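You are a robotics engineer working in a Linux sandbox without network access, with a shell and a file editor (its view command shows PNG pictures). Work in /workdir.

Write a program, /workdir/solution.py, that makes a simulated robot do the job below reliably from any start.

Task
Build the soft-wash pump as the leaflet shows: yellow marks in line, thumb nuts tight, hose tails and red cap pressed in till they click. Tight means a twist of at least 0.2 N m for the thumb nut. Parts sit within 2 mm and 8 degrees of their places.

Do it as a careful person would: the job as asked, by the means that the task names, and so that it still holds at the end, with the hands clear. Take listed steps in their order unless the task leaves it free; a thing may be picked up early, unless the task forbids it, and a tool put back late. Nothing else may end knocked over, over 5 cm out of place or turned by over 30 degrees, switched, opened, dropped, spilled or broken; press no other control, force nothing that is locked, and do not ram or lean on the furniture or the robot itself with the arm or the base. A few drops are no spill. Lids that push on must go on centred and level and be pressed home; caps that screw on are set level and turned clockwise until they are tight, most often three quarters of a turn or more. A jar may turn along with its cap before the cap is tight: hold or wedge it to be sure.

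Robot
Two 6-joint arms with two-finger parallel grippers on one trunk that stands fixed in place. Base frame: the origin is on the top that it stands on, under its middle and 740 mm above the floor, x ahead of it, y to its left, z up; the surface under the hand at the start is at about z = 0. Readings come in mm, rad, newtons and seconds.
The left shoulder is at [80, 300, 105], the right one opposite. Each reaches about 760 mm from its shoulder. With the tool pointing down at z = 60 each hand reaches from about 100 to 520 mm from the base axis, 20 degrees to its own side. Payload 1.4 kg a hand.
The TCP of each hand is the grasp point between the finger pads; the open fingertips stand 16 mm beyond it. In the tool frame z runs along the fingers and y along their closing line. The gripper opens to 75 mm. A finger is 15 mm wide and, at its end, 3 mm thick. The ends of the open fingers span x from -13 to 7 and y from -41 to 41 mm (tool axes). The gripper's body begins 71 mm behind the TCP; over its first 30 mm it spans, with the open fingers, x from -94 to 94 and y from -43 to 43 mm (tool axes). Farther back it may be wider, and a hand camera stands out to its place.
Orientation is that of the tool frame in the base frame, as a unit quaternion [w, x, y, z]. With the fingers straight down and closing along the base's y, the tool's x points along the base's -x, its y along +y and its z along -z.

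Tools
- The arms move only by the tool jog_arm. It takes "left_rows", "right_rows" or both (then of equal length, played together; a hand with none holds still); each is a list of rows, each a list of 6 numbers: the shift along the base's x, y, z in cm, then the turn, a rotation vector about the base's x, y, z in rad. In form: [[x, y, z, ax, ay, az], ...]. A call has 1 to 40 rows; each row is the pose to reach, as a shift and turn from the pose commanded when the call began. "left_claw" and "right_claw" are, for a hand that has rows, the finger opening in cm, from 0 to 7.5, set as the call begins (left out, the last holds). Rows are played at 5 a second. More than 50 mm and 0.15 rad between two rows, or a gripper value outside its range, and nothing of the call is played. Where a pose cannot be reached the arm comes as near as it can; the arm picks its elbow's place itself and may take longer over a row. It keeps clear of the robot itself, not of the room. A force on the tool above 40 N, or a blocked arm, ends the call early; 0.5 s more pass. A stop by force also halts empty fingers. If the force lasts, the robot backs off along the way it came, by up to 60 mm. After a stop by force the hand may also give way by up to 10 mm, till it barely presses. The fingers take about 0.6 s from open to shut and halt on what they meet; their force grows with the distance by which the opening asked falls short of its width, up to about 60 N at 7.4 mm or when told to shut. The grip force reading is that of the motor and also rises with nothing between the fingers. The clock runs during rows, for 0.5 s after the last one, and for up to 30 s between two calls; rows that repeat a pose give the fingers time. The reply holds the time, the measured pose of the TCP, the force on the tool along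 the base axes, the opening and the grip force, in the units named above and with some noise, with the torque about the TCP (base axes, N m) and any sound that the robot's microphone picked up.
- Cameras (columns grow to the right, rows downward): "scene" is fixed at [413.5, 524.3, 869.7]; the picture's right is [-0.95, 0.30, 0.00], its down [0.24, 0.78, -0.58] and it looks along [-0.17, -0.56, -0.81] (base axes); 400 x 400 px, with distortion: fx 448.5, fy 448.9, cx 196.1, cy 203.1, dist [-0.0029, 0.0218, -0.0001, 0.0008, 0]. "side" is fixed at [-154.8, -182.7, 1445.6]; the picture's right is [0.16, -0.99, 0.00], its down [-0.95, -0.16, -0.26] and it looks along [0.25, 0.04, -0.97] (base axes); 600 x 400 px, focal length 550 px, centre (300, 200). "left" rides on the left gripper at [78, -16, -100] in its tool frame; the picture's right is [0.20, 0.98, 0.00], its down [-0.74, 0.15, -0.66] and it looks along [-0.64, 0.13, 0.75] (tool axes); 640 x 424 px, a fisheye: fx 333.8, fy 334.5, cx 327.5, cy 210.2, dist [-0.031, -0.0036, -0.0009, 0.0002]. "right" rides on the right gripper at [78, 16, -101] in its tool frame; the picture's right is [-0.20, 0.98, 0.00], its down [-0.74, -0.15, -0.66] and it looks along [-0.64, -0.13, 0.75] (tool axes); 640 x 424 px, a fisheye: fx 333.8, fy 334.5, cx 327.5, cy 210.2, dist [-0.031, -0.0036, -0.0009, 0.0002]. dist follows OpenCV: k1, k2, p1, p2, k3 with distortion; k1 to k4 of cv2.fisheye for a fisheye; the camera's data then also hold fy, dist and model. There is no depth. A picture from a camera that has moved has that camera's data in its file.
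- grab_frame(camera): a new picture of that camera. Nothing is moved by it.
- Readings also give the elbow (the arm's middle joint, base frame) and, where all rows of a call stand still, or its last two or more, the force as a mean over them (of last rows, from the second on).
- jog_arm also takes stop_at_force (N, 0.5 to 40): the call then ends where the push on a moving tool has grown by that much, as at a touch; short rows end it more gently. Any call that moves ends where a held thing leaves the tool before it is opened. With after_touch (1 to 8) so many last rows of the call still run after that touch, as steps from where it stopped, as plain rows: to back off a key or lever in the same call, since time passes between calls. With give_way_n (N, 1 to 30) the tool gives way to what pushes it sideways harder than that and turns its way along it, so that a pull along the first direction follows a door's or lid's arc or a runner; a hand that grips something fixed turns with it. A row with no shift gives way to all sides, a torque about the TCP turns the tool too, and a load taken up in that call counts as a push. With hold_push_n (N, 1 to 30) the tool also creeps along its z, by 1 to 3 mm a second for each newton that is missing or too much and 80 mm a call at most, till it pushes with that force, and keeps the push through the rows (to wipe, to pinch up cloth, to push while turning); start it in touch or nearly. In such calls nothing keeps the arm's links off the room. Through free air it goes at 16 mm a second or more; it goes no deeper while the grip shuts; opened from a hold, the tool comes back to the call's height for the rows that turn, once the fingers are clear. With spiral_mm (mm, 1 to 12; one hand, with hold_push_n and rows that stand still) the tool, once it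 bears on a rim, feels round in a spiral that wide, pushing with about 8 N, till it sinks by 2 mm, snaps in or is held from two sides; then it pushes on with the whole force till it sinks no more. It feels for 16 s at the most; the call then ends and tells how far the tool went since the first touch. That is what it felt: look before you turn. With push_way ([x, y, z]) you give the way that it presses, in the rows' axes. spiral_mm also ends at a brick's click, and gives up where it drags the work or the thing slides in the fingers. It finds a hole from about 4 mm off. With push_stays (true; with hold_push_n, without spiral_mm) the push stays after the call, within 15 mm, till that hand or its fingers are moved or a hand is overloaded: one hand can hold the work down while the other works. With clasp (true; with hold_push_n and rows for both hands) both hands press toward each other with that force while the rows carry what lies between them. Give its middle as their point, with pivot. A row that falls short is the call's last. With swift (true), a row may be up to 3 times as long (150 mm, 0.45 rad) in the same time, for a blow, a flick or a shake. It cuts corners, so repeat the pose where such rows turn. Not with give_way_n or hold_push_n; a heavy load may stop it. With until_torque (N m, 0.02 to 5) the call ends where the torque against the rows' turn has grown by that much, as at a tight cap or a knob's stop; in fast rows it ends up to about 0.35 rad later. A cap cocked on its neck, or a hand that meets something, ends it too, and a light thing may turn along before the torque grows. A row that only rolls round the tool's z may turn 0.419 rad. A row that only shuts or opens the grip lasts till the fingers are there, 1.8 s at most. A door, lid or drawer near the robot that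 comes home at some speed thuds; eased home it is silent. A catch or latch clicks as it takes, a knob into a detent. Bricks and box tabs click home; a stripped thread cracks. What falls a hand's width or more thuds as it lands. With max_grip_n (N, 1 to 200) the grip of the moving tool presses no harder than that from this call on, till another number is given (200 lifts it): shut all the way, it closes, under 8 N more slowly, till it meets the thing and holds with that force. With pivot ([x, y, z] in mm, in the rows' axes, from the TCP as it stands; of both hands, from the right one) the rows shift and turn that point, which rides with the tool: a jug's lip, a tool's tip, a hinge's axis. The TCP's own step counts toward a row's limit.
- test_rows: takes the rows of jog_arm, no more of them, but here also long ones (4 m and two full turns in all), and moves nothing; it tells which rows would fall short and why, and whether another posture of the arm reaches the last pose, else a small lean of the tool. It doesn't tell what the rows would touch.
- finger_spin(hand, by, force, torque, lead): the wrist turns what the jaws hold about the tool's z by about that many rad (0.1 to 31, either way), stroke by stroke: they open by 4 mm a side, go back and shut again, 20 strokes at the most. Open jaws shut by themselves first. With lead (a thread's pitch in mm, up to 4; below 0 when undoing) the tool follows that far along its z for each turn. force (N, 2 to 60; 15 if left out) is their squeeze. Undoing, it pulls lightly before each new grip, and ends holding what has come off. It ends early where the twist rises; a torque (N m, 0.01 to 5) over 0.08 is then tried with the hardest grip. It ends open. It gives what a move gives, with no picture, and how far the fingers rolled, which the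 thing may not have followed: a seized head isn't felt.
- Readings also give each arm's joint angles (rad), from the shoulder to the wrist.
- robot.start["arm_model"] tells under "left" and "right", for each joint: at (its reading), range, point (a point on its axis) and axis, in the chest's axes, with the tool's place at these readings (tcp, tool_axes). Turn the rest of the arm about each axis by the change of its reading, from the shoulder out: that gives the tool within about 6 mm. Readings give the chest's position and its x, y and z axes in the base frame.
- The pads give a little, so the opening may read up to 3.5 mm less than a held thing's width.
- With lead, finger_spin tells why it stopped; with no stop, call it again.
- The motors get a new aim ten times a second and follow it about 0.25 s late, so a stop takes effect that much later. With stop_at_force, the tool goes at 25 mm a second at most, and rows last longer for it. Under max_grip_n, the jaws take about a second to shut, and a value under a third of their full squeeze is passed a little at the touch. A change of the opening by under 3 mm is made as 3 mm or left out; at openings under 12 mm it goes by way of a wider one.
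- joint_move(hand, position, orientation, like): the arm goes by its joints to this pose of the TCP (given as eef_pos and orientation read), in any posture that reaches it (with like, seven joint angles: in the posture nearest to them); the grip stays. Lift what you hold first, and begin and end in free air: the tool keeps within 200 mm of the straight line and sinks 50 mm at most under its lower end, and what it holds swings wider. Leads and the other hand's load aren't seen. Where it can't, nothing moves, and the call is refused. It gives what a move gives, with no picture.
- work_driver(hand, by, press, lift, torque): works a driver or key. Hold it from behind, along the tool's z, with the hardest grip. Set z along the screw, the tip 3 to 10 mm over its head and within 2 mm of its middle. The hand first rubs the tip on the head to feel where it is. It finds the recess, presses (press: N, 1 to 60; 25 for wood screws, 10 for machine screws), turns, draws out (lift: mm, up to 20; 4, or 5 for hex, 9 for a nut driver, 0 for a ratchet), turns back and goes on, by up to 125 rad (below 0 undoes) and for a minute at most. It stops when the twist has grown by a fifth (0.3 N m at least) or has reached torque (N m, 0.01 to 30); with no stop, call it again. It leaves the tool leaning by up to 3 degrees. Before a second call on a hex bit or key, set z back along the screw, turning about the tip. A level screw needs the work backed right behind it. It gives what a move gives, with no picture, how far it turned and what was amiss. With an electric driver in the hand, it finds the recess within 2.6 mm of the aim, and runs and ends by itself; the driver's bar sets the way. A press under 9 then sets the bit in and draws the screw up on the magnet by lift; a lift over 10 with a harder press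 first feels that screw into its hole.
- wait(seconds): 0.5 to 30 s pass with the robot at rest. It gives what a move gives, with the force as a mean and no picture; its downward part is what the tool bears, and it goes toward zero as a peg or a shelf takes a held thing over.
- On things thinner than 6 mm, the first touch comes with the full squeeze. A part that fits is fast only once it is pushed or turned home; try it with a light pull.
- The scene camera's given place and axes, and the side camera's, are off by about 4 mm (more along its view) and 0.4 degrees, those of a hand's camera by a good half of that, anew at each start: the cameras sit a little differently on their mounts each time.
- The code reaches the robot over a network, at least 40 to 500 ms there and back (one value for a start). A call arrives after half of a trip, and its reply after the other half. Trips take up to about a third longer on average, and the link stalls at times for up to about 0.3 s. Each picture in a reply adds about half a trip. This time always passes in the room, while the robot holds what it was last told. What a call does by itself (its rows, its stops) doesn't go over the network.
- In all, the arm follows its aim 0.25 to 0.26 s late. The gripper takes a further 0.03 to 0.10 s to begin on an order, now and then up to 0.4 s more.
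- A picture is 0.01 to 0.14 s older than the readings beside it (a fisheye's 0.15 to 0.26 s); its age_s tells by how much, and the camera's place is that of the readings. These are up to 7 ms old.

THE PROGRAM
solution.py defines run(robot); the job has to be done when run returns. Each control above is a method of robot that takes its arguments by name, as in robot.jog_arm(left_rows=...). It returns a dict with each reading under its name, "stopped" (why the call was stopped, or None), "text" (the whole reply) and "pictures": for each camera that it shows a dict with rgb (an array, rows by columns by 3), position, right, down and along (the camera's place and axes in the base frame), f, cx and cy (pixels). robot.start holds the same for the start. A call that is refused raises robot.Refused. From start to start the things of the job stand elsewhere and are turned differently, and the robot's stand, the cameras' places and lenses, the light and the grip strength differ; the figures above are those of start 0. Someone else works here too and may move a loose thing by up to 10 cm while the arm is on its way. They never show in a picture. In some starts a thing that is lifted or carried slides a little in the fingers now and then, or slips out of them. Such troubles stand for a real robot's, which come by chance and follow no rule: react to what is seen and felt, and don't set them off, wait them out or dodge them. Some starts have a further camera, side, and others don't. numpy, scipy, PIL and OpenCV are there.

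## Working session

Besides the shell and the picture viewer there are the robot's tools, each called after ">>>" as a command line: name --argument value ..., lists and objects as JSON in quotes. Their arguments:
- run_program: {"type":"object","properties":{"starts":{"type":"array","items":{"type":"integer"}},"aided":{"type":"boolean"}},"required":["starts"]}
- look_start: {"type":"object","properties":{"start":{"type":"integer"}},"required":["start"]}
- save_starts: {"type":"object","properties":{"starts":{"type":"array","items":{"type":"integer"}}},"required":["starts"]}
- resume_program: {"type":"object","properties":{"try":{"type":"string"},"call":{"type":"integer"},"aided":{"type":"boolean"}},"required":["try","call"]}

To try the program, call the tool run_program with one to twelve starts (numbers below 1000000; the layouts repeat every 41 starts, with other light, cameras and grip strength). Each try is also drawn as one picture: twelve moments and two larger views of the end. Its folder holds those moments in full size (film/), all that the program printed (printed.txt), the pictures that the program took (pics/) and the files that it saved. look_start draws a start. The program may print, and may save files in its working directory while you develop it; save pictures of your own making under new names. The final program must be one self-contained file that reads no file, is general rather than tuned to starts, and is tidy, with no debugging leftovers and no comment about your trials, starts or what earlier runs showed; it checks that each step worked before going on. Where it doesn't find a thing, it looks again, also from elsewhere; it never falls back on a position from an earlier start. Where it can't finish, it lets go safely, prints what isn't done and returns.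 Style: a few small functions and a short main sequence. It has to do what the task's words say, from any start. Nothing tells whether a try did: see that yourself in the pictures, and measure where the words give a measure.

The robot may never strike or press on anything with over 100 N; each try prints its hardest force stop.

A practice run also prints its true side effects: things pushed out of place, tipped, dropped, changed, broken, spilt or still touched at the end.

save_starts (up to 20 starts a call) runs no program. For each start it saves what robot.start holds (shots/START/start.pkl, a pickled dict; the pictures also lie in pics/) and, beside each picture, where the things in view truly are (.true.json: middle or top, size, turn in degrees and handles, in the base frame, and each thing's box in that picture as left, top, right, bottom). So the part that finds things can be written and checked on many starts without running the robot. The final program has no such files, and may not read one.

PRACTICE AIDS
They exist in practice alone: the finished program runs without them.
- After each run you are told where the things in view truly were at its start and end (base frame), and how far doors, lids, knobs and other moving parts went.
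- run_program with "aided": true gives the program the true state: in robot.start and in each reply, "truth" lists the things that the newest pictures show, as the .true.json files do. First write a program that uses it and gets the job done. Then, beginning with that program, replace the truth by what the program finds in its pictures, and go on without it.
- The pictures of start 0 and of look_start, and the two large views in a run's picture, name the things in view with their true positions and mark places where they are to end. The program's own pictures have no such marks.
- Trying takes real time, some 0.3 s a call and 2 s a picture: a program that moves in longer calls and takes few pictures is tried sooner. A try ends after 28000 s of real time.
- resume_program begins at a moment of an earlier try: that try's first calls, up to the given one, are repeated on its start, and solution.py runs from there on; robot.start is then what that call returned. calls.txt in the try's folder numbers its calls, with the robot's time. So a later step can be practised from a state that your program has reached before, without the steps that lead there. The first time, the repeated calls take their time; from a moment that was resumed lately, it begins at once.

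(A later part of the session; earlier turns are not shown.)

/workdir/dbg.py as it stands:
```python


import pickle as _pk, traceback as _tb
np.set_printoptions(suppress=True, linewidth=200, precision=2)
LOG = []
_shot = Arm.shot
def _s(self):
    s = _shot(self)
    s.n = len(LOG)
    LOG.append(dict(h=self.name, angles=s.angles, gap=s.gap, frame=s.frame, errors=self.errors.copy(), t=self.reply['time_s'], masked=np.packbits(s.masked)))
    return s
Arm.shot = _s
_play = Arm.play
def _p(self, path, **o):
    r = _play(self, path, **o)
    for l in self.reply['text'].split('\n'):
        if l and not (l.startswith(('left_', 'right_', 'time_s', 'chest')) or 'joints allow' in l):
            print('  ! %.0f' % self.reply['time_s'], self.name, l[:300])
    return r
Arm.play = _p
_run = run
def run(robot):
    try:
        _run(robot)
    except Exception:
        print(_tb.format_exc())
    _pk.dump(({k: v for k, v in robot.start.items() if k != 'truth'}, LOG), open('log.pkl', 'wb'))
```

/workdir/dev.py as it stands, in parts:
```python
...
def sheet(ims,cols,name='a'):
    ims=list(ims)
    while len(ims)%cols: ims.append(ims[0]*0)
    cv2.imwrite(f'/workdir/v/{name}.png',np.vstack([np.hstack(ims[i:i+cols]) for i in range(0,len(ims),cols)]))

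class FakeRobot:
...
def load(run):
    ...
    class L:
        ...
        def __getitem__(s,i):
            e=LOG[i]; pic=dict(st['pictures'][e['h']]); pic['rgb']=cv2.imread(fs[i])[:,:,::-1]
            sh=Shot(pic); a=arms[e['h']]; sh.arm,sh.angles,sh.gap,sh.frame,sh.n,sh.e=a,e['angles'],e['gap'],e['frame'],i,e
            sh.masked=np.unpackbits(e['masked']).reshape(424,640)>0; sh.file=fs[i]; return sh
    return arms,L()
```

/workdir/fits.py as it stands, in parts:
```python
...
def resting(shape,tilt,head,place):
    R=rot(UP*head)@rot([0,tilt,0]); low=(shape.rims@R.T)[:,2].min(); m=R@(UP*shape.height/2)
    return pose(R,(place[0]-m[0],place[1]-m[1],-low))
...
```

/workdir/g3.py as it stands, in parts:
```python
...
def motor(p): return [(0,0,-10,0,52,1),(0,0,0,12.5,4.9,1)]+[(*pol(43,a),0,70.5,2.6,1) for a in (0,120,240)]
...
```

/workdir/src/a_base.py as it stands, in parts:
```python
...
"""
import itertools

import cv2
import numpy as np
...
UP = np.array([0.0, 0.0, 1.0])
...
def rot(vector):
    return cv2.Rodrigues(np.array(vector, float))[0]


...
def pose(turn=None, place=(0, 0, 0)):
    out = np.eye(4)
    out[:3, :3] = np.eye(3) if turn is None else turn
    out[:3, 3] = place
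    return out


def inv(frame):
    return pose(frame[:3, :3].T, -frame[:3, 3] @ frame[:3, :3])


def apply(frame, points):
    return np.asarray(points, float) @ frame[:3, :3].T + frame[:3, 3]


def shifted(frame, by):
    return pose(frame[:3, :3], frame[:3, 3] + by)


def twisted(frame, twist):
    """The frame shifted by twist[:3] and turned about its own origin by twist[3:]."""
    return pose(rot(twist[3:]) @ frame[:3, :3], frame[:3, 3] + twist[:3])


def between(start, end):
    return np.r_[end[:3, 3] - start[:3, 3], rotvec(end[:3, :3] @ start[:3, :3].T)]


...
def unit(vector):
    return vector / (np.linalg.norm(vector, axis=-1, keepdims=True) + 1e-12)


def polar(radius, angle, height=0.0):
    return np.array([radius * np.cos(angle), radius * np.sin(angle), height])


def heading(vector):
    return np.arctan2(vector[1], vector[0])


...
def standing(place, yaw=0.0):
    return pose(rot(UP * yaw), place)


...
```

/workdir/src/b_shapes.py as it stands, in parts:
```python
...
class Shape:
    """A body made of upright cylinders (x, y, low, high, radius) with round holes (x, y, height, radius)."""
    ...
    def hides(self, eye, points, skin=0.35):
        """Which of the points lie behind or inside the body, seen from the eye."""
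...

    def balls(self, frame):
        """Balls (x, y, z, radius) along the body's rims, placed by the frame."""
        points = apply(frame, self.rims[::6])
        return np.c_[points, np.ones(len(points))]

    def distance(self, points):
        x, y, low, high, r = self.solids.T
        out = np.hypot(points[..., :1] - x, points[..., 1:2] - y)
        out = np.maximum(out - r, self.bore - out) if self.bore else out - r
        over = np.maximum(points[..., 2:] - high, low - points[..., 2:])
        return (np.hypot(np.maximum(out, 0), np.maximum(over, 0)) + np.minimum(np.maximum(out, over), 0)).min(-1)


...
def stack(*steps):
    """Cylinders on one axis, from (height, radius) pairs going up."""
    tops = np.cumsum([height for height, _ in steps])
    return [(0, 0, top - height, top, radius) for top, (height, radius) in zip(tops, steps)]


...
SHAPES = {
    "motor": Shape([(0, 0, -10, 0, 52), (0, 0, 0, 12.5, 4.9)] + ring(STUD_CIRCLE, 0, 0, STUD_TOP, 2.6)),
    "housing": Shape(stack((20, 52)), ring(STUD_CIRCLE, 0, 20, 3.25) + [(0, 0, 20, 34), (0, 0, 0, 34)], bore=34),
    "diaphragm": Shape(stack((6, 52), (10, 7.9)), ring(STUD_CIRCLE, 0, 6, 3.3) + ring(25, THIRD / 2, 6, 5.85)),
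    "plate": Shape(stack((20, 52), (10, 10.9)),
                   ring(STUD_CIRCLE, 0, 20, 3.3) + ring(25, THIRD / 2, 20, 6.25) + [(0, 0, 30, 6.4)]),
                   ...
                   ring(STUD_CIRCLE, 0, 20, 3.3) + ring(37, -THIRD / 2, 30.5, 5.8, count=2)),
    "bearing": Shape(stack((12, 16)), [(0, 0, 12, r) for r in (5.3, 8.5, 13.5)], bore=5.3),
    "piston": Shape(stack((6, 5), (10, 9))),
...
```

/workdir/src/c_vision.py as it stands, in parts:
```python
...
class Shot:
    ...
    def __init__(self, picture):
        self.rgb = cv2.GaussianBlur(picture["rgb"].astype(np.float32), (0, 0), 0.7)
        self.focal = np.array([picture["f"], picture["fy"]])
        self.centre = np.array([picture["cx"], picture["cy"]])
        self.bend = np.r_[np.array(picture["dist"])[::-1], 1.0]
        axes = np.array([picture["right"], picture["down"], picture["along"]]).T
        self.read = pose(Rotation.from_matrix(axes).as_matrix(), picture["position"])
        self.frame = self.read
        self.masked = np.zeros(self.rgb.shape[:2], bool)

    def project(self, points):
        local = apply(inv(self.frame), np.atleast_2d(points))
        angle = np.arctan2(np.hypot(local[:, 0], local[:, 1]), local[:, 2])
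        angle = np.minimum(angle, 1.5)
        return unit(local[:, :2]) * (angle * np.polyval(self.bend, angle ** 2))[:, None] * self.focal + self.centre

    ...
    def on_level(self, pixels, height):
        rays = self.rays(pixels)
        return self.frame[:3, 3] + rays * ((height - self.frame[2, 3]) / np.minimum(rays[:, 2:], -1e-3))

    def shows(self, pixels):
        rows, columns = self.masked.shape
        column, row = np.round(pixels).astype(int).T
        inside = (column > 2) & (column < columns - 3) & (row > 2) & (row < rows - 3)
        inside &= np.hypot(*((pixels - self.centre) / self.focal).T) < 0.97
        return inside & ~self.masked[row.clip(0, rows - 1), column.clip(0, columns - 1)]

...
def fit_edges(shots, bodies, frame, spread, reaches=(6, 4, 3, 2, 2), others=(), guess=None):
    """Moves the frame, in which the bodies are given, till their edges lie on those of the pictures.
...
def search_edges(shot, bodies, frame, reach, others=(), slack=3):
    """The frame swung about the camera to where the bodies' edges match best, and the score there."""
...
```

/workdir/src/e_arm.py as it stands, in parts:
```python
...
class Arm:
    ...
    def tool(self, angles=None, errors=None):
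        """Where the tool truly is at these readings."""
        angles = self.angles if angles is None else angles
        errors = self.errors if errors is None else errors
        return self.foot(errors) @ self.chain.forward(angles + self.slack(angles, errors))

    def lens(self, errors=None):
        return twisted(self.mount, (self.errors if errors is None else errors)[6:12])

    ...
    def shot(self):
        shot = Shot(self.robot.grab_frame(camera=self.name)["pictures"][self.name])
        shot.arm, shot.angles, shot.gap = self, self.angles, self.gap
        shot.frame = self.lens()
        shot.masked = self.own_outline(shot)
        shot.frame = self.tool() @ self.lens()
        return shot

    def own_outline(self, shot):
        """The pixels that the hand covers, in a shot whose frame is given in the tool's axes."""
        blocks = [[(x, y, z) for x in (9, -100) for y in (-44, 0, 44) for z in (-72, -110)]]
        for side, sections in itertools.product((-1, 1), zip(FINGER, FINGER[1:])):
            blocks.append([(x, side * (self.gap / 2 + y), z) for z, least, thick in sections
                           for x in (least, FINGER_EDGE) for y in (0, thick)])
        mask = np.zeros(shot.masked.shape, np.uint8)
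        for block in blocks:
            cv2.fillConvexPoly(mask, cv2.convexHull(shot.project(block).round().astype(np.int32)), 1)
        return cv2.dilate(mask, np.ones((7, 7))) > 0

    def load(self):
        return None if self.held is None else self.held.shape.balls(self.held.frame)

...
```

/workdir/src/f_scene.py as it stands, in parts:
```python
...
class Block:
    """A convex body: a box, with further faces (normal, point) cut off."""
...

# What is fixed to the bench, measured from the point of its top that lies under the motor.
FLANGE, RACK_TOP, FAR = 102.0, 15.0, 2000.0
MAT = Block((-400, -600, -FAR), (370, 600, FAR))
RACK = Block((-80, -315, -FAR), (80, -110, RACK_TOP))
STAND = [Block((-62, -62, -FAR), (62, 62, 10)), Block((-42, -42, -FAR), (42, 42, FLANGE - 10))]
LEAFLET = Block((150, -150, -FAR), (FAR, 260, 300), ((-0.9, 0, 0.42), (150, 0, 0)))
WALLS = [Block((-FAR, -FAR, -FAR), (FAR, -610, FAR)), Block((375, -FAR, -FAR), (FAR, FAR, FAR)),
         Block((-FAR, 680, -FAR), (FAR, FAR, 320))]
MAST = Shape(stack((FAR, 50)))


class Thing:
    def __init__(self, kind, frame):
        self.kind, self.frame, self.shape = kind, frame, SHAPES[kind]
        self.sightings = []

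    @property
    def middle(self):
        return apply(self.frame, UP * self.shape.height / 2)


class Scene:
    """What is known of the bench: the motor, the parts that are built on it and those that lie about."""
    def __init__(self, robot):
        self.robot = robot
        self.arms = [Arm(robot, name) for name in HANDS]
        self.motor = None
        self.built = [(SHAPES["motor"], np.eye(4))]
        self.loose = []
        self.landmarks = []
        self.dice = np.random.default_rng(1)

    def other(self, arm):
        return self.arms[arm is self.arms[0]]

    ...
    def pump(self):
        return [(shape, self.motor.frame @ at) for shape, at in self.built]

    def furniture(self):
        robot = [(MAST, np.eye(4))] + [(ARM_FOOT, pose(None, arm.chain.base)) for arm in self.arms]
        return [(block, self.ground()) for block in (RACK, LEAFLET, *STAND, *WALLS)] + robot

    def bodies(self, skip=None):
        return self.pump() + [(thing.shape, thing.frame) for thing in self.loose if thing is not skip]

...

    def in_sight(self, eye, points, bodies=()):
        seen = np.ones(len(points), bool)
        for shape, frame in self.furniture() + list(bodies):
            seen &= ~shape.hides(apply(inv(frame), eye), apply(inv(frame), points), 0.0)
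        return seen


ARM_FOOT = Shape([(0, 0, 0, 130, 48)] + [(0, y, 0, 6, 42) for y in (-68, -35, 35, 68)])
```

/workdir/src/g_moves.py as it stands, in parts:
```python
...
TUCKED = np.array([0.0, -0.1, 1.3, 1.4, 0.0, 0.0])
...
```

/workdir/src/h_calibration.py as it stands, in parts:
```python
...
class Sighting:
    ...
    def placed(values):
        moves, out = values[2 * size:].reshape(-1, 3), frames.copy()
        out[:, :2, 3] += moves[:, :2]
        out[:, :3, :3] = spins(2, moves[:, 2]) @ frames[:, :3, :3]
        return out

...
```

View /workdir/v/a.png

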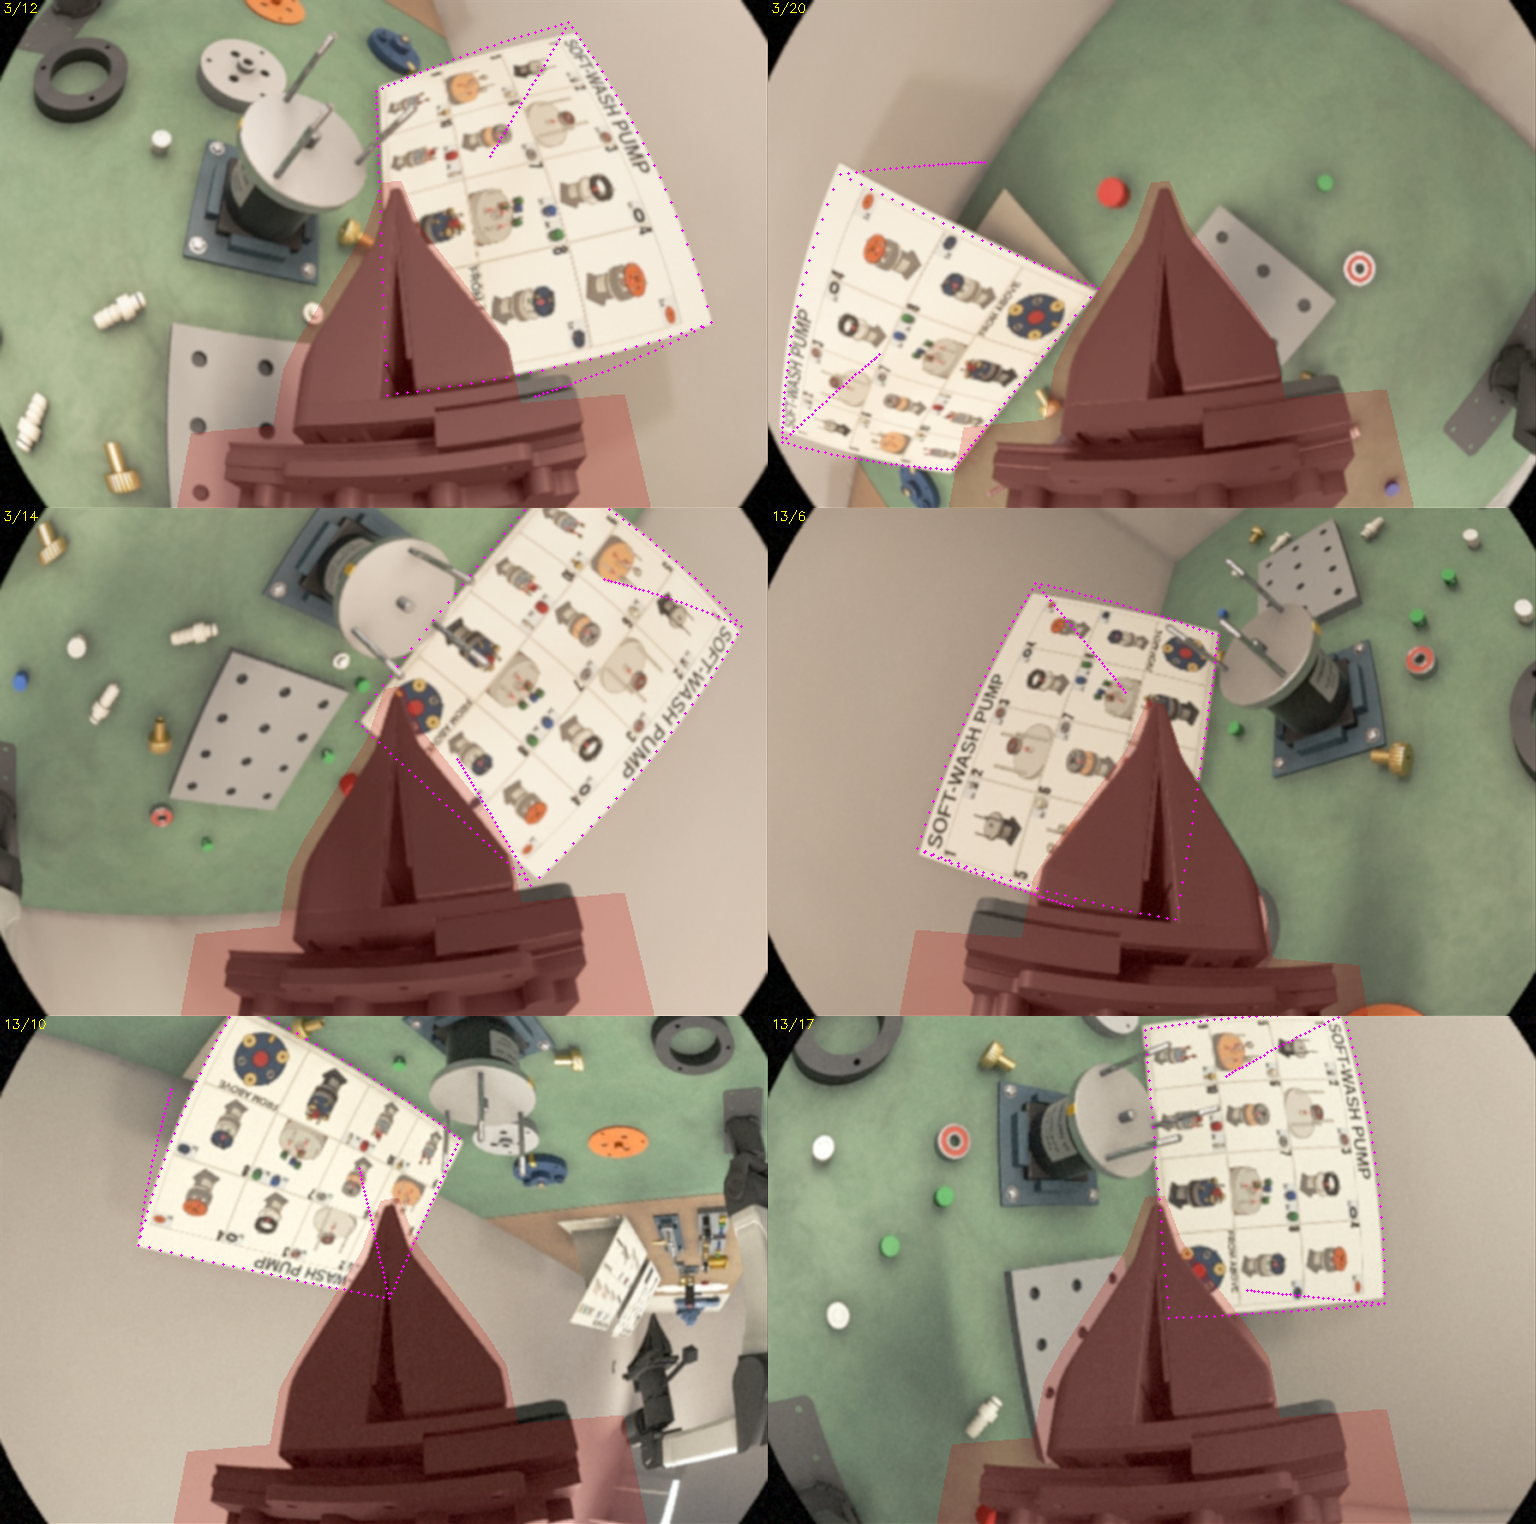

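```bash
cd /workdir && python3 - <<'E'
s=open('/workdir/src/b_shapes.py').read()
a=s.index('    "bearing"')
s=s[:a]+'''    "bearing": Shape(stack((12, 16)), [(0, 0, 12, r) for r in (5.3, 8.3, 13.45)], bore=5.3),
    "piston": Shape(stack((6, 5.1), (9.7, 8.9)), [(0, 0, 15.7, 5.4)]),
    "inlet": Shape(stack((6, 5.25), (10, 7.7))),
    "outlet": Shape(stack((6, 5.25), (10, 7.7))),
    "nut": Shape(stack((20, 5.85), (12, 12.8)), [(0, 0, 0, 3.2), (0, 0, 32, 3.2)]),
    "tail": Shape(stack((10, 5.1), (12, 8.25), (20, 5.7))),
    "cap": Shape(stack((22, 15))),
}

# For each kind: its hue, how many there are, and the tilts at which it can rest on the bench.
Kind = namedtuple("Kind", "hue count rests")
LEVEL, FLIPPED = np.pi / 2, np.pi
KINDS = {
    "housing": Kind("grey", 1, [0]),
    "diaphragm": Kind("orange", 1, [0]),
    "plate": Kind("grey", 1, [0]),
    "cover": Kind("blue", 1, [0]),
    "bearing": Kind("red", 1, [0, LEVEL]),
    "piston": Kind("grey", 3, [0, LEVEL, FLIPPED]),
    "inlet": Kind("green", 3, [0, LEVEL, FLIPPED]),
    "outlet": Kind("blue", 1, [0, LEVEL, FLIPPED]),
    "nut": Kind("brass", 3, [0, 1.24, LEVEL, FLIPPED]),
    "tail": Kind("grey", 2, [0, 1.71]),
    "cap": Kind("red", 1, [0, LEVEL, FLIPPED]),
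}
PLATES = ("housing", "diaphragm", "plate", "cover")
'''
s=s.replace('''    def balls(self, frame):''','''    def resting(self, tilt, yaw, place):
        """The body's frame when it rests at this tilt with its middle over the place."""
        turn = rot(UP * yaw) @ rot((0, tilt, 0))
        return pose(turn, place - turn[:, 2] * (1, 1, 0) * self.height / 2 - UP * (self.rims @ turn[2]).min())

    def balls(self, frame):''')
open('/workdir/src/b_shapes.py','w').write(s)
s=open('/workdir/src/a_base.py').read()
s=s.replace("import itertools\n","import itertools\nfrom collections import namedtuple\n")
open('/workdir/src/a_base.py','w').write(s)
s=open('/workdir/src/e_arm.py').read()
s=s.replace("(-44, 0, 44) for z in (-72, -110)]]","(-46, 0, 46) for z in (-65, -110)]]")
open('/workdir/src/e_arm.py','w').write(s)
s=open('/workdir/src/f_scene.py').read()
a=s.index('# What is fixed'); b=s.index('class Thing')
s=s[:a]+'''# What is fixed to the bench, measured from the point of its top that lies under the motor.
FLANGE, RACK_TOP, FAR = 102.0, 15.0, 2000.0
MAT = Block((-400, -600, -FAR), (370, 600, FAR))
RACK = Block((-72, -314, -FAR), (80, -114, RACK_TOP))
STAND = Block((-61, -61, -FAR), (61, 61, 9))
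POST = Block((-42, -42, -FAR), (42, 42, FLANGE - 10))
WALLS = [Block((-FAR, -FAR, -FAR), (FAR, -610, FAR)), Block((375, -FAR, -FAR), (FAR, FAR, FAR)),
         Block((-FAR, 680, -FAR), (FAR, FAR, 320))]
# The leaflet, from the middle of its lower edge, and the room in which it stands.
LEAFLET = Block((0, -210, -FAR), (195, 210, 272), ((-0.906, 0, 0.423), (0, 0, 0)))
LEAFLET_ROOM = Block((120, -300, -FAR), (FAR, 300, 290), ((-0.906, 0, 0.423), (120, 0, 0)))
# The robot's own mast, and the foot of an arm.
MAST = Shape(stack((FAR, 52)))
ARM_POST = Shape(stack((130, 48)))
ARM_PLATE = Block((-38, -102, -FAR), (38, 102, 6))


'''+s[b:]
s=s.replace('''

ARM_FOOT = Shape([(0, 0, 0, 130, 48)] + [(0, y, 0, 6, 42) for y in (-68, -35, 35, 68)])
''','')
a=s.index('    def furniture'); b=s.index('    def bodies')
s=s[:a]+'''    def trays(self):
        """The low, flat furniture that parts can lie on."""
        return [(RACK, self.ground())] + [(ARM_PLATE, pose(None, arm.chain.base)) for arm in self.arms]

    def uprights(self):
        robot = [(MAST, np.eye(4))] + [(ARM_POST, pose(None, arm.chain.base)) for arm in self.arms]
        leaflet = (LEAFLET_ROOM, self.ground()) if self.leaflet is None else (LEAFLET, self.ground() @ self.leaflet)
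        return [(block, self.ground()) for block in (POST, *WALLS)] + robot + [leaflet]

    def furniture(self):
        return self.trays() + self.uprights() + [(STAND, self.ground())]

    def level(self, place):
        """The height of the bench, or of the tray that lies there."""
        over = [block.offsets[2] for block, frame in self.trays() if block.distance(apply(inv(frame), place * (1, 1, 0))) < 0]
        return max(over, default=0.0)

'''+s[b:]
s=s.replace("        self.motor = None\n","        self.motor = self.leaflet = None\n")
s=s.replace('''    def in_sight(self, eye, points, bodies=()):
        seen = np.ones(len(points), bool)
        for shape, frame in self.furniture() + list(bodies):
            seen &= ~shape.hides(apply(inv(frame), eye), apply(inv(frame), points), 0.0)
        return seen
''','''    def in_sight(self, eye, points, bodies=()):
        return ~hidden(eye, points, self.furniture() + list(bodies))


def hidden(eye, points, bodies, skin=0.0):
    out = np.zeros(len(points), bool)
    for shape, frame in bodies:
        out |= shape.hides(apply(inv(frame), eye), apply(inv(frame), points), skin)
    return out
''')
open('/workdir/src/f_scene.py','w').write(s)
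s=open('/workdir/src/e_arm.py').read()
s=s.replace("""        shot.arm, shot.angles, shot.gap = self, self.angles, self.gap
""","""        shot.arm, shot.angles = self, self.angles
""")
s=s.replace("shot.frame = self.tool() @ self.lens()\n        return shot","return shot.placed()")
open('/workdir/src/e_arm.py','w').write(s)
s=open('/workdir/src/c_vision.py').read()
s=s.replace('''    def project(self, points):''','''    def placed(self):
        """Sets the camera's pose by what is now known of the arm's errors."""
        self.frame = self.arm.tool(self.angles) @ self.arm.lens()
        return self

    def project(self, points):''')
s=s.replace('''        self.masked = np.zeros(self.rgb.shape[:2], bool)
''','''        self.masked = np.zeros(self.rgb.shape[:2], bool)
        self.arm = self.angles = self.hues = None
''')
open('/workdir/src/c_vision.py','w').write(s)
s=open('/workdir/dbg.py').read()
s=s.replace("gap=s.gap","gap=self.gap"); open('/workdir/dbg.py','w').write(s)
s=open('/workdir/dev.py').read()
s=s.replace("sh.masked=np.unpackbits","a.errors=e['errors']; sh.masked=np.unpackbits"); open('/workdir/dev.py','w').write(s)
E
cat > src/i_colour.py <<'E'


# ---------------------------------------------------------------- hues

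# Logarithms of red to green and of blue to green, less those of the mat.
TINTS = [("mat", 0, 0), ("mat", -0.05, -0.05), ("grey", 0.22, 0.2), ("grey", 0.24, 0.08), ("green", -0.36, -0.28),
         ("blue", -0.12, 0.5), ("brass", 0.3, -0.26), ("brass", 0.15, -0.38), ("orange", 0.8, -0.42), ("red", 0.72, 0.1)]
HUES = {name: k for k, name in enumerate(dict.fromkeys(name for name, _, _ in TINTS))}
UNKNOWN = -1


def read_hues(scene, shot):
    """Gives each pixel its hue. Pixels on the furniture or on the robot get none, but for parts in front of them."""
    rows, columns = shot.masked.shape
    pixels = np.stack(np.meshgrid(np.arange(1.5, columns, 4), np.arange(1.5, rows, 4)), -1)
    eye, flat = shot.frame[:3, 3], pixels.reshape(-1, 2)
    ground, rays = shot.on_level(flat, 0), shot.rays(flat)

    def spread(mask):
        return cv2.resize(mask.reshape(pixels.shape[:2]).astype(np.float32), (columns, rows)) > 0.3

    blind = hidden(eye, ground, scene.uprights() + scene.pump(), -4) | (MAT.distance(apply(inv(scene.ground()), ground)) > 0)
    for arm in scene.arms:
        centres, radii = arm.balls(shot.angles if arm is shot.arm else shot.others, 75)
        keep = slice(-4, None) if arm is shot.arm else radii > 7
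        away = centres[keep] - eye
        blind |= (rays @ away.T > np.sqrt(np.maximum((away ** 2).sum(1) - (radii[keep] + 5) ** 2, 0))).any(1)
    blind = spread(blind) | shot.masked
    blind[np.hypot(*(np.moveaxis(np.mgrid[:rows, :columns][::-1], 0, -1) - shot.centre).T).T > 0.97 * shot.focal[0]] = True
    stand = spread(hidden(eye, ground, [(STAND, scene.ground())], -4))
    trays = [spread(hidden(eye, ground, [tray], -4)) for tray in scene.trays()]
    logs = np.log(shot.rgb + 4)
    mat = ~(blind | stand | np.any(trays, 0))
    if mat.sum() > 8000:
        shot.arm.mat_colour = np.median(logs[mat][::7], 0)
    logs -= shot.arm.mat_colour
    red, blue = logs[..., 0] - logs[..., 1], logs[..., 2] - logs[..., 1]
    nearest = np.argmin([(red - a) ** 2 + (blue - b) ** 2 for _, a, b in TINTS], 0)
    hues = np.array([HUES[name] for name, _, _ in TINTS])[nearest]
    shot.light, shot.tints = logs.mean(2), hues.copy()
    for tray in trays:
        grey = tray & (hues == HUES["grey"]) & ~blind
        if grey.any():
            hues[grey & (shot.light < np.median(shot.light[grey]) + 0.25)] = UNKNOWN
    hues[blind | (stand & np.isin(hues, (HUES["grey"], HUES["blue"])))] = UNKNOWN
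    shot.hues = hues


class TopView:
    """The share of each hue over a square of the bench, as the shots show it."""

    CELL = 3.0

    def __init__(self, shots, middle, reach, height=12.0, tints=False):
        steps = np.arange(-reach, reach + 1, self.CELL)
        self.places = np.stack(np.meshgrid(steps + middle[0], steps + middle[1], [height], indexing="ij"), -1)[:, :, 0]
        self.votes = np.zeros((len(HUES),) + self.places.shape[:2], np.float32)
        flat = self.places.reshape(-1, 3)
        for shot in shots:
            pixels = shot.project(flat).reshape(self.places.shape[:2] + (2,)).astype(np.float32)
            labels = (shot.tints if tints else shot.hues).astype(np.float32)
            labels[shot.masked] = UNKNOWN
            hues = cv2.remap(labels, pixels, None, cv2.INTER_NEAREST, borderValue=UNKNOWN)
            away = shot.frame[:3, 3] - self.places
            weight = np.clip((unit(away)[..., 2] - 0.42) * 4, 0, 1) * (np.linalg.norm(away, axis=2) < 640)
            self.votes += (hues == np.arange(len(HUES))[:, None, None]) * weight
        self.seen = self.votes.sum(0)

    def share(self, hue, outer, inner=-1.0):
        """The share of the hue on a ring about each cell."""
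        steps = np.arange(-int(outer / self.CELL), int(outer / self.CELL) + 1) * self.CELL
        radius = np.hypot(*np.meshgrid(steps, steps))
        band = ((radius <= outer) & (radius > inner)).astype(np.float32)
        part, whole = (cv2.filter2D(cells, -1, band / band.sum()) for cells in (self.votes[HUES[hue]], self.seen))
        return part / np.maximum(whole, 0.5)

    def near(self, place, radius):
        return np.linalg.norm(self.places[..., :2] - place[:2], axis=2) < radius

    def peak(self, scores):
        best = np.unravel_index(scores.argmax(), scores.shape)
        return self.places[best], scores[best]


def find_leaflet(scene, shots):
    """Fits the leaflet's lower edge to where the mat ends, then its outline to the pictures."""
    view = TopView(shots, apply(scene.ground(), (200, 0, 0)), 360, height=0.0, tints=True)
    mat = cv2.blur(np.minimum(view.votes[HUES["mat"]] / np.maximum(0.4 * view.seen, 0.3), 1), (3, 3))
    along, back = np.linspace(-200, 200, 21), np.linspace(6, 40, 5)
    inner = np.array([(7, y, 0) for y in along] + [(x, y, 0) for x in back for y in (-203, 203)])
    outer = np.array([(-7, y, 0) for y in along] + [(x, y, 0) for x in back for y in (-217, 217)])

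    def score(frames):
        cells = [(np.einsum("nij,kj->nki", frames[:, :2, :3], points) + frames[:, None, :2, 3] - view.places[0, 0, :2])
                 / view.CELL for points in (outer, inner)]
        return np.subtract(*(cv2.remap(mat, c[..., ::-1].astype(np.float32), None, cv2.INTER_LINEAR).mean(1) for c in cells))

    shifts = np.array([standing((x, y, 0)) for x in range(100, 230, 3) for y in range(-99, 100, 3)])
    frames = [shifts @ standing((0, 0, 0), yaw) for yaw in np.arange(-0.12, 0.121, 0.01)]
    scores = np.array([score(scene.ground() @ some) for some in frames])
    best = np.unravel_index(scores.argmax(), scores.shape)
    scene.leaflet = frames[best[0]][best[1]] if scores[best] > 0.4 else None
    return scores[best]
E
git mv 2>/dev/null; mv src/i_survey.py src/k_survey.py
cat > src/j_identify.py <<'E'


# ---------------------------------------------------------------- telling the parts and their poses

RESTING = [6, 6, 1.5, 0.02, 0.02, 0.3]
ALONE = np.eye(4)


def silhouette(shot, shape, frame):
    """The corner and the mask of the patch of a picture that the body covers."""
    circle = np.array([polar(1, a) for a in np.linspace(0, 2 * np.pi, 16, endpoint=False)])
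    rims = np.array([[(x, y, z) + r * circle for z in (low, high)] for x, y, low, high, r in shape.solids])
    pixels = shot.project(apply(frame, rims.reshape(-1, 3))).reshape(len(rims), -1, 2)
    corner = np.floor(pixels.min((0, 1))).astype(int) - 3
    mask = np.zeros(np.ceil(pixels.max((0, 1)) - corner + 4).astype(int)[::-1], np.uint8)
    for points in pixels:
        cv2.fillConvexPoly(mask, cv2.convexHull(((points - corner) * 8).round().astype(np.int32)), 1, shift=3)
    return corner, mask


def patch(image, corner, size, outside=0):
    return cv2.warpAffine(image, np.c_[np.eye(2), -corner], tuple(int(n) for n in size), flags=cv2.INTER_NEAREST,
                          borderValue=outside)


def evidence(shot, hue):
    """For each pixel: 1 for the hue, -1 for another, 0 where nothing is known."""
    return np.where(shot.hues == HUES[hue], 1, np.where(shot.hues == UNKNOWN, 0, -1)).astype(np.float32)


def slide_over(shots, proofs, shape, frame, reach):
    """The frame shifted over the bench to where the body covers most of its hue, and that area."""
    steps = np.arange(-reach, reach + 0.1, 1.5)
    shifts = np.stack(np.meshgrid(steps, steps, [0.0]), -1)[:, :, 0]
    middle, total = apply(frame, UP * shape.height / 2), 0
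    for shot, proof in zip(shots, proofs):
        corner, mask = silhouette(shot, shape, frame)
        moves = (shot.project(middle + shifts.reshape(-1, 3)) - shot.project(middle)).reshape(shifts.shape[:2] + (2,))
        pad = int(np.abs(moves).max()) + 2
        areas = cv2.matchTemplate(patch(proof, corner - pad, np.array(mask.shape[::-1]) + 2 * pad), mask.astype(np.float32),
                                  cv2.TM_CCORR)
        pixel = np.linalg.norm(middle - shot.frame[:3, 3]) / shot.focal[0]
        total = total + cv2.remap(cv2.dilate(areas, np.ones((3, 3))) + areas, (moves + pad).astype(np.float32), None,
                                  cv2.INTER_LINEAR) * pixel ** 2 / 2
    return shifted(frame, shifts[np.unravel_index(total.argmax(), total.shape)]), total.max() / len(shots)


def fill(shot, kind, frame):
    """The share of the body's known pixels that have its hue."""
    corner, mask = silhouette(shot, SHAPES[kind], frame)
    inside = patch(evidence(shot, KINDS[kind].hue), corner, mask.shape[::-1])[mask > 0]
    return (inside > 0).sum() / max((inside != 0).sum(), 0.3 * len(inside))


def fit_resting(shots, kind, frame, others=()):
    """Fits the body in each shot alone, as their poses differ a little; gives the fits and their mean frame."""
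    bodies = [(SHAPES[kind], ALONE)]
    fits = []
    for shot in shots:
        start = search_edges(shot, bodies, frame, 5, others, 1)[0]
        fits.append(fit_edges([shot], bodies, start, RESTING, (4, 3, 2, 2), others, frame))
    weights = np.array([(fit.share ** 2 * fit.count + 1e-6) / np.linalg.norm(frame[:3, 3] - shot.frame[:3, 3]) ** 2
                        for shot, fit in zip(shots, fits)])
    step = np.average([between(frame, fit.frame) for fit in fits], 0, weights)
    return fits, twisted(frame, step * (1, 1, 0, 0, 0, 1))


def best_shots(shots, place, count=3):
    good = [shot for shot in shots if shot.shows(shot.project(place + np.r_[np.eye(3), -np.eye(3)] * 6)).all()
            and shot.hues[tuple(shot.project(place)[0, ::-1].round().astype(int))] != UNKNOWN]
    return sorted(good, key=lambda shot: np.linalg.norm(shot.frame[:3, 3] - place))[:count]


def rest_poses(scene, kind, place):
    shape, level = SHAPES[kind], scene.level(place)
    for tilt in KINDS[kind].rests:
        for yaw in np.arange(0, 2 * np.pi, np.pi / 8 if 0 < tilt < FLIPPED else 7):
            yield shape.resting(tilt, yaw, np.r_[place[:2], level])
    if level == RACK_TOP and len(shape.solids) > 1:
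        yield shape.resting(0, 0, np.r_[place[:2], level - min(shape.solids[0, 3], 12)])


def identify_small(scene, shots, hue, place, others):
    """The small part of this hue at the place, in the pose that explains the shots best."""
    shots = best_shots(shots, place)
    if not shots:
        return None
    proofs, found = [evidence(shot, hue) for shot in shots], []
    for kind in (kind for kind in KINDS if KINDS[kind].hue == hue and kind not in PLATES):
        slid = [slide_over(shots, proofs, SHAPES[kind], frame, 15) for frame in rest_poses(scene, kind, place)]
        tried = []
        for frame, area in sorted(slid, key=lambda pair: -pair[1]):
            if sum(abs(frame[2, 2] - other[2, 2]) < 0.05 for other in tried) < 3:
                tried.append(frame)
                fits, frame = fit_resting(shots, kind, frame, others)
                thing = Thing(kind, frame)
                thing.fits = list(zip(shots, fits))
                thing.share = np.mean([fit.share for fit in fits])
                thing.fill = np.mean([fill(shot, kind, fit.frame) for shot, fit in thing.fits])
                thing.area = area
                thing.miss = np.mean([np.linalg.norm(apply(fit.frame, UP * thing.shape.height / 2) - thing.middle) for fit in fits])
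                found.append(thing)
    return found
E
cat > p2.py <<'E'
from dev import *
from truth import things
import time
def setup(run):
    arms,S=load(run); sc=Scene(FakeRobot(arms['left'].robot.start)); sc.arms=[arms['left'],arms['right']]
    shots=[S[i] for i in range(len(S))]; sc.motor=Thing('motor',shots[-1].e['motor'])
    for s in shots: s.others=s.e.get('others',TUCKED+np.eye(6)[0]*.4*-s.arm.side)
    return sc,shots
if __name__=='__main__':
  ims=[]
  for s0 in (1,3,4,13):
    sc,shots=setup(f'012_start{s0}'); sv=[s for s in shots if s.e.get('note')=='survey']; t=time.time()
    for s in sv: read_hues(sc,s)
    t1=time.time(); print(find_leaflet(sc,sv),sc.leaflet[:3,3],heading(sc.leaflet[:3,0]),t1-t,time.time()-t1)
    for s in sv: read_hues(sc,s)
    t=time.time(); V=TopView(sv,sc.ground()[:3,3],600); print(time.time()-t)
    col=np.array([(90,120,90),(220,220,220),(0,255,0),(255,80,0),(0,200,230),(0,110,255),(0,0,255)],float)
    im=(np.einsum('hij,hc->ijc',V.votes,col)/np.maximum(V.seen,.5)[...,None])[::-1,::-1][70:340].astype(np.uint8)
    ims.append(cv2.resize(im,None,fx=2,fy=2,interpolation=cv2.INTER_NEAREST))
  sheet(ims,2)
E
python3 p2.py
```

```text
0.9903849 [172.   0.   0.] -0.010000000000000049 0.8446102142333984 0.6001923084259033
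0.26341843605041504
0.97865075 [145.  54.   0.] -0.05000000000000003 0.8429062366485596 0.5954577922821045
0.27417731285095215
0.96236223 [160. -30.   0.] 0.029999999999999916 0.9495043754577637 0.6016199588775635
0.30495142936706543
0.9200331 [175.   0.   0.] -0.020000000000000046 0.9261789321899414 0.6421277523040771
0.34900736808776855
```

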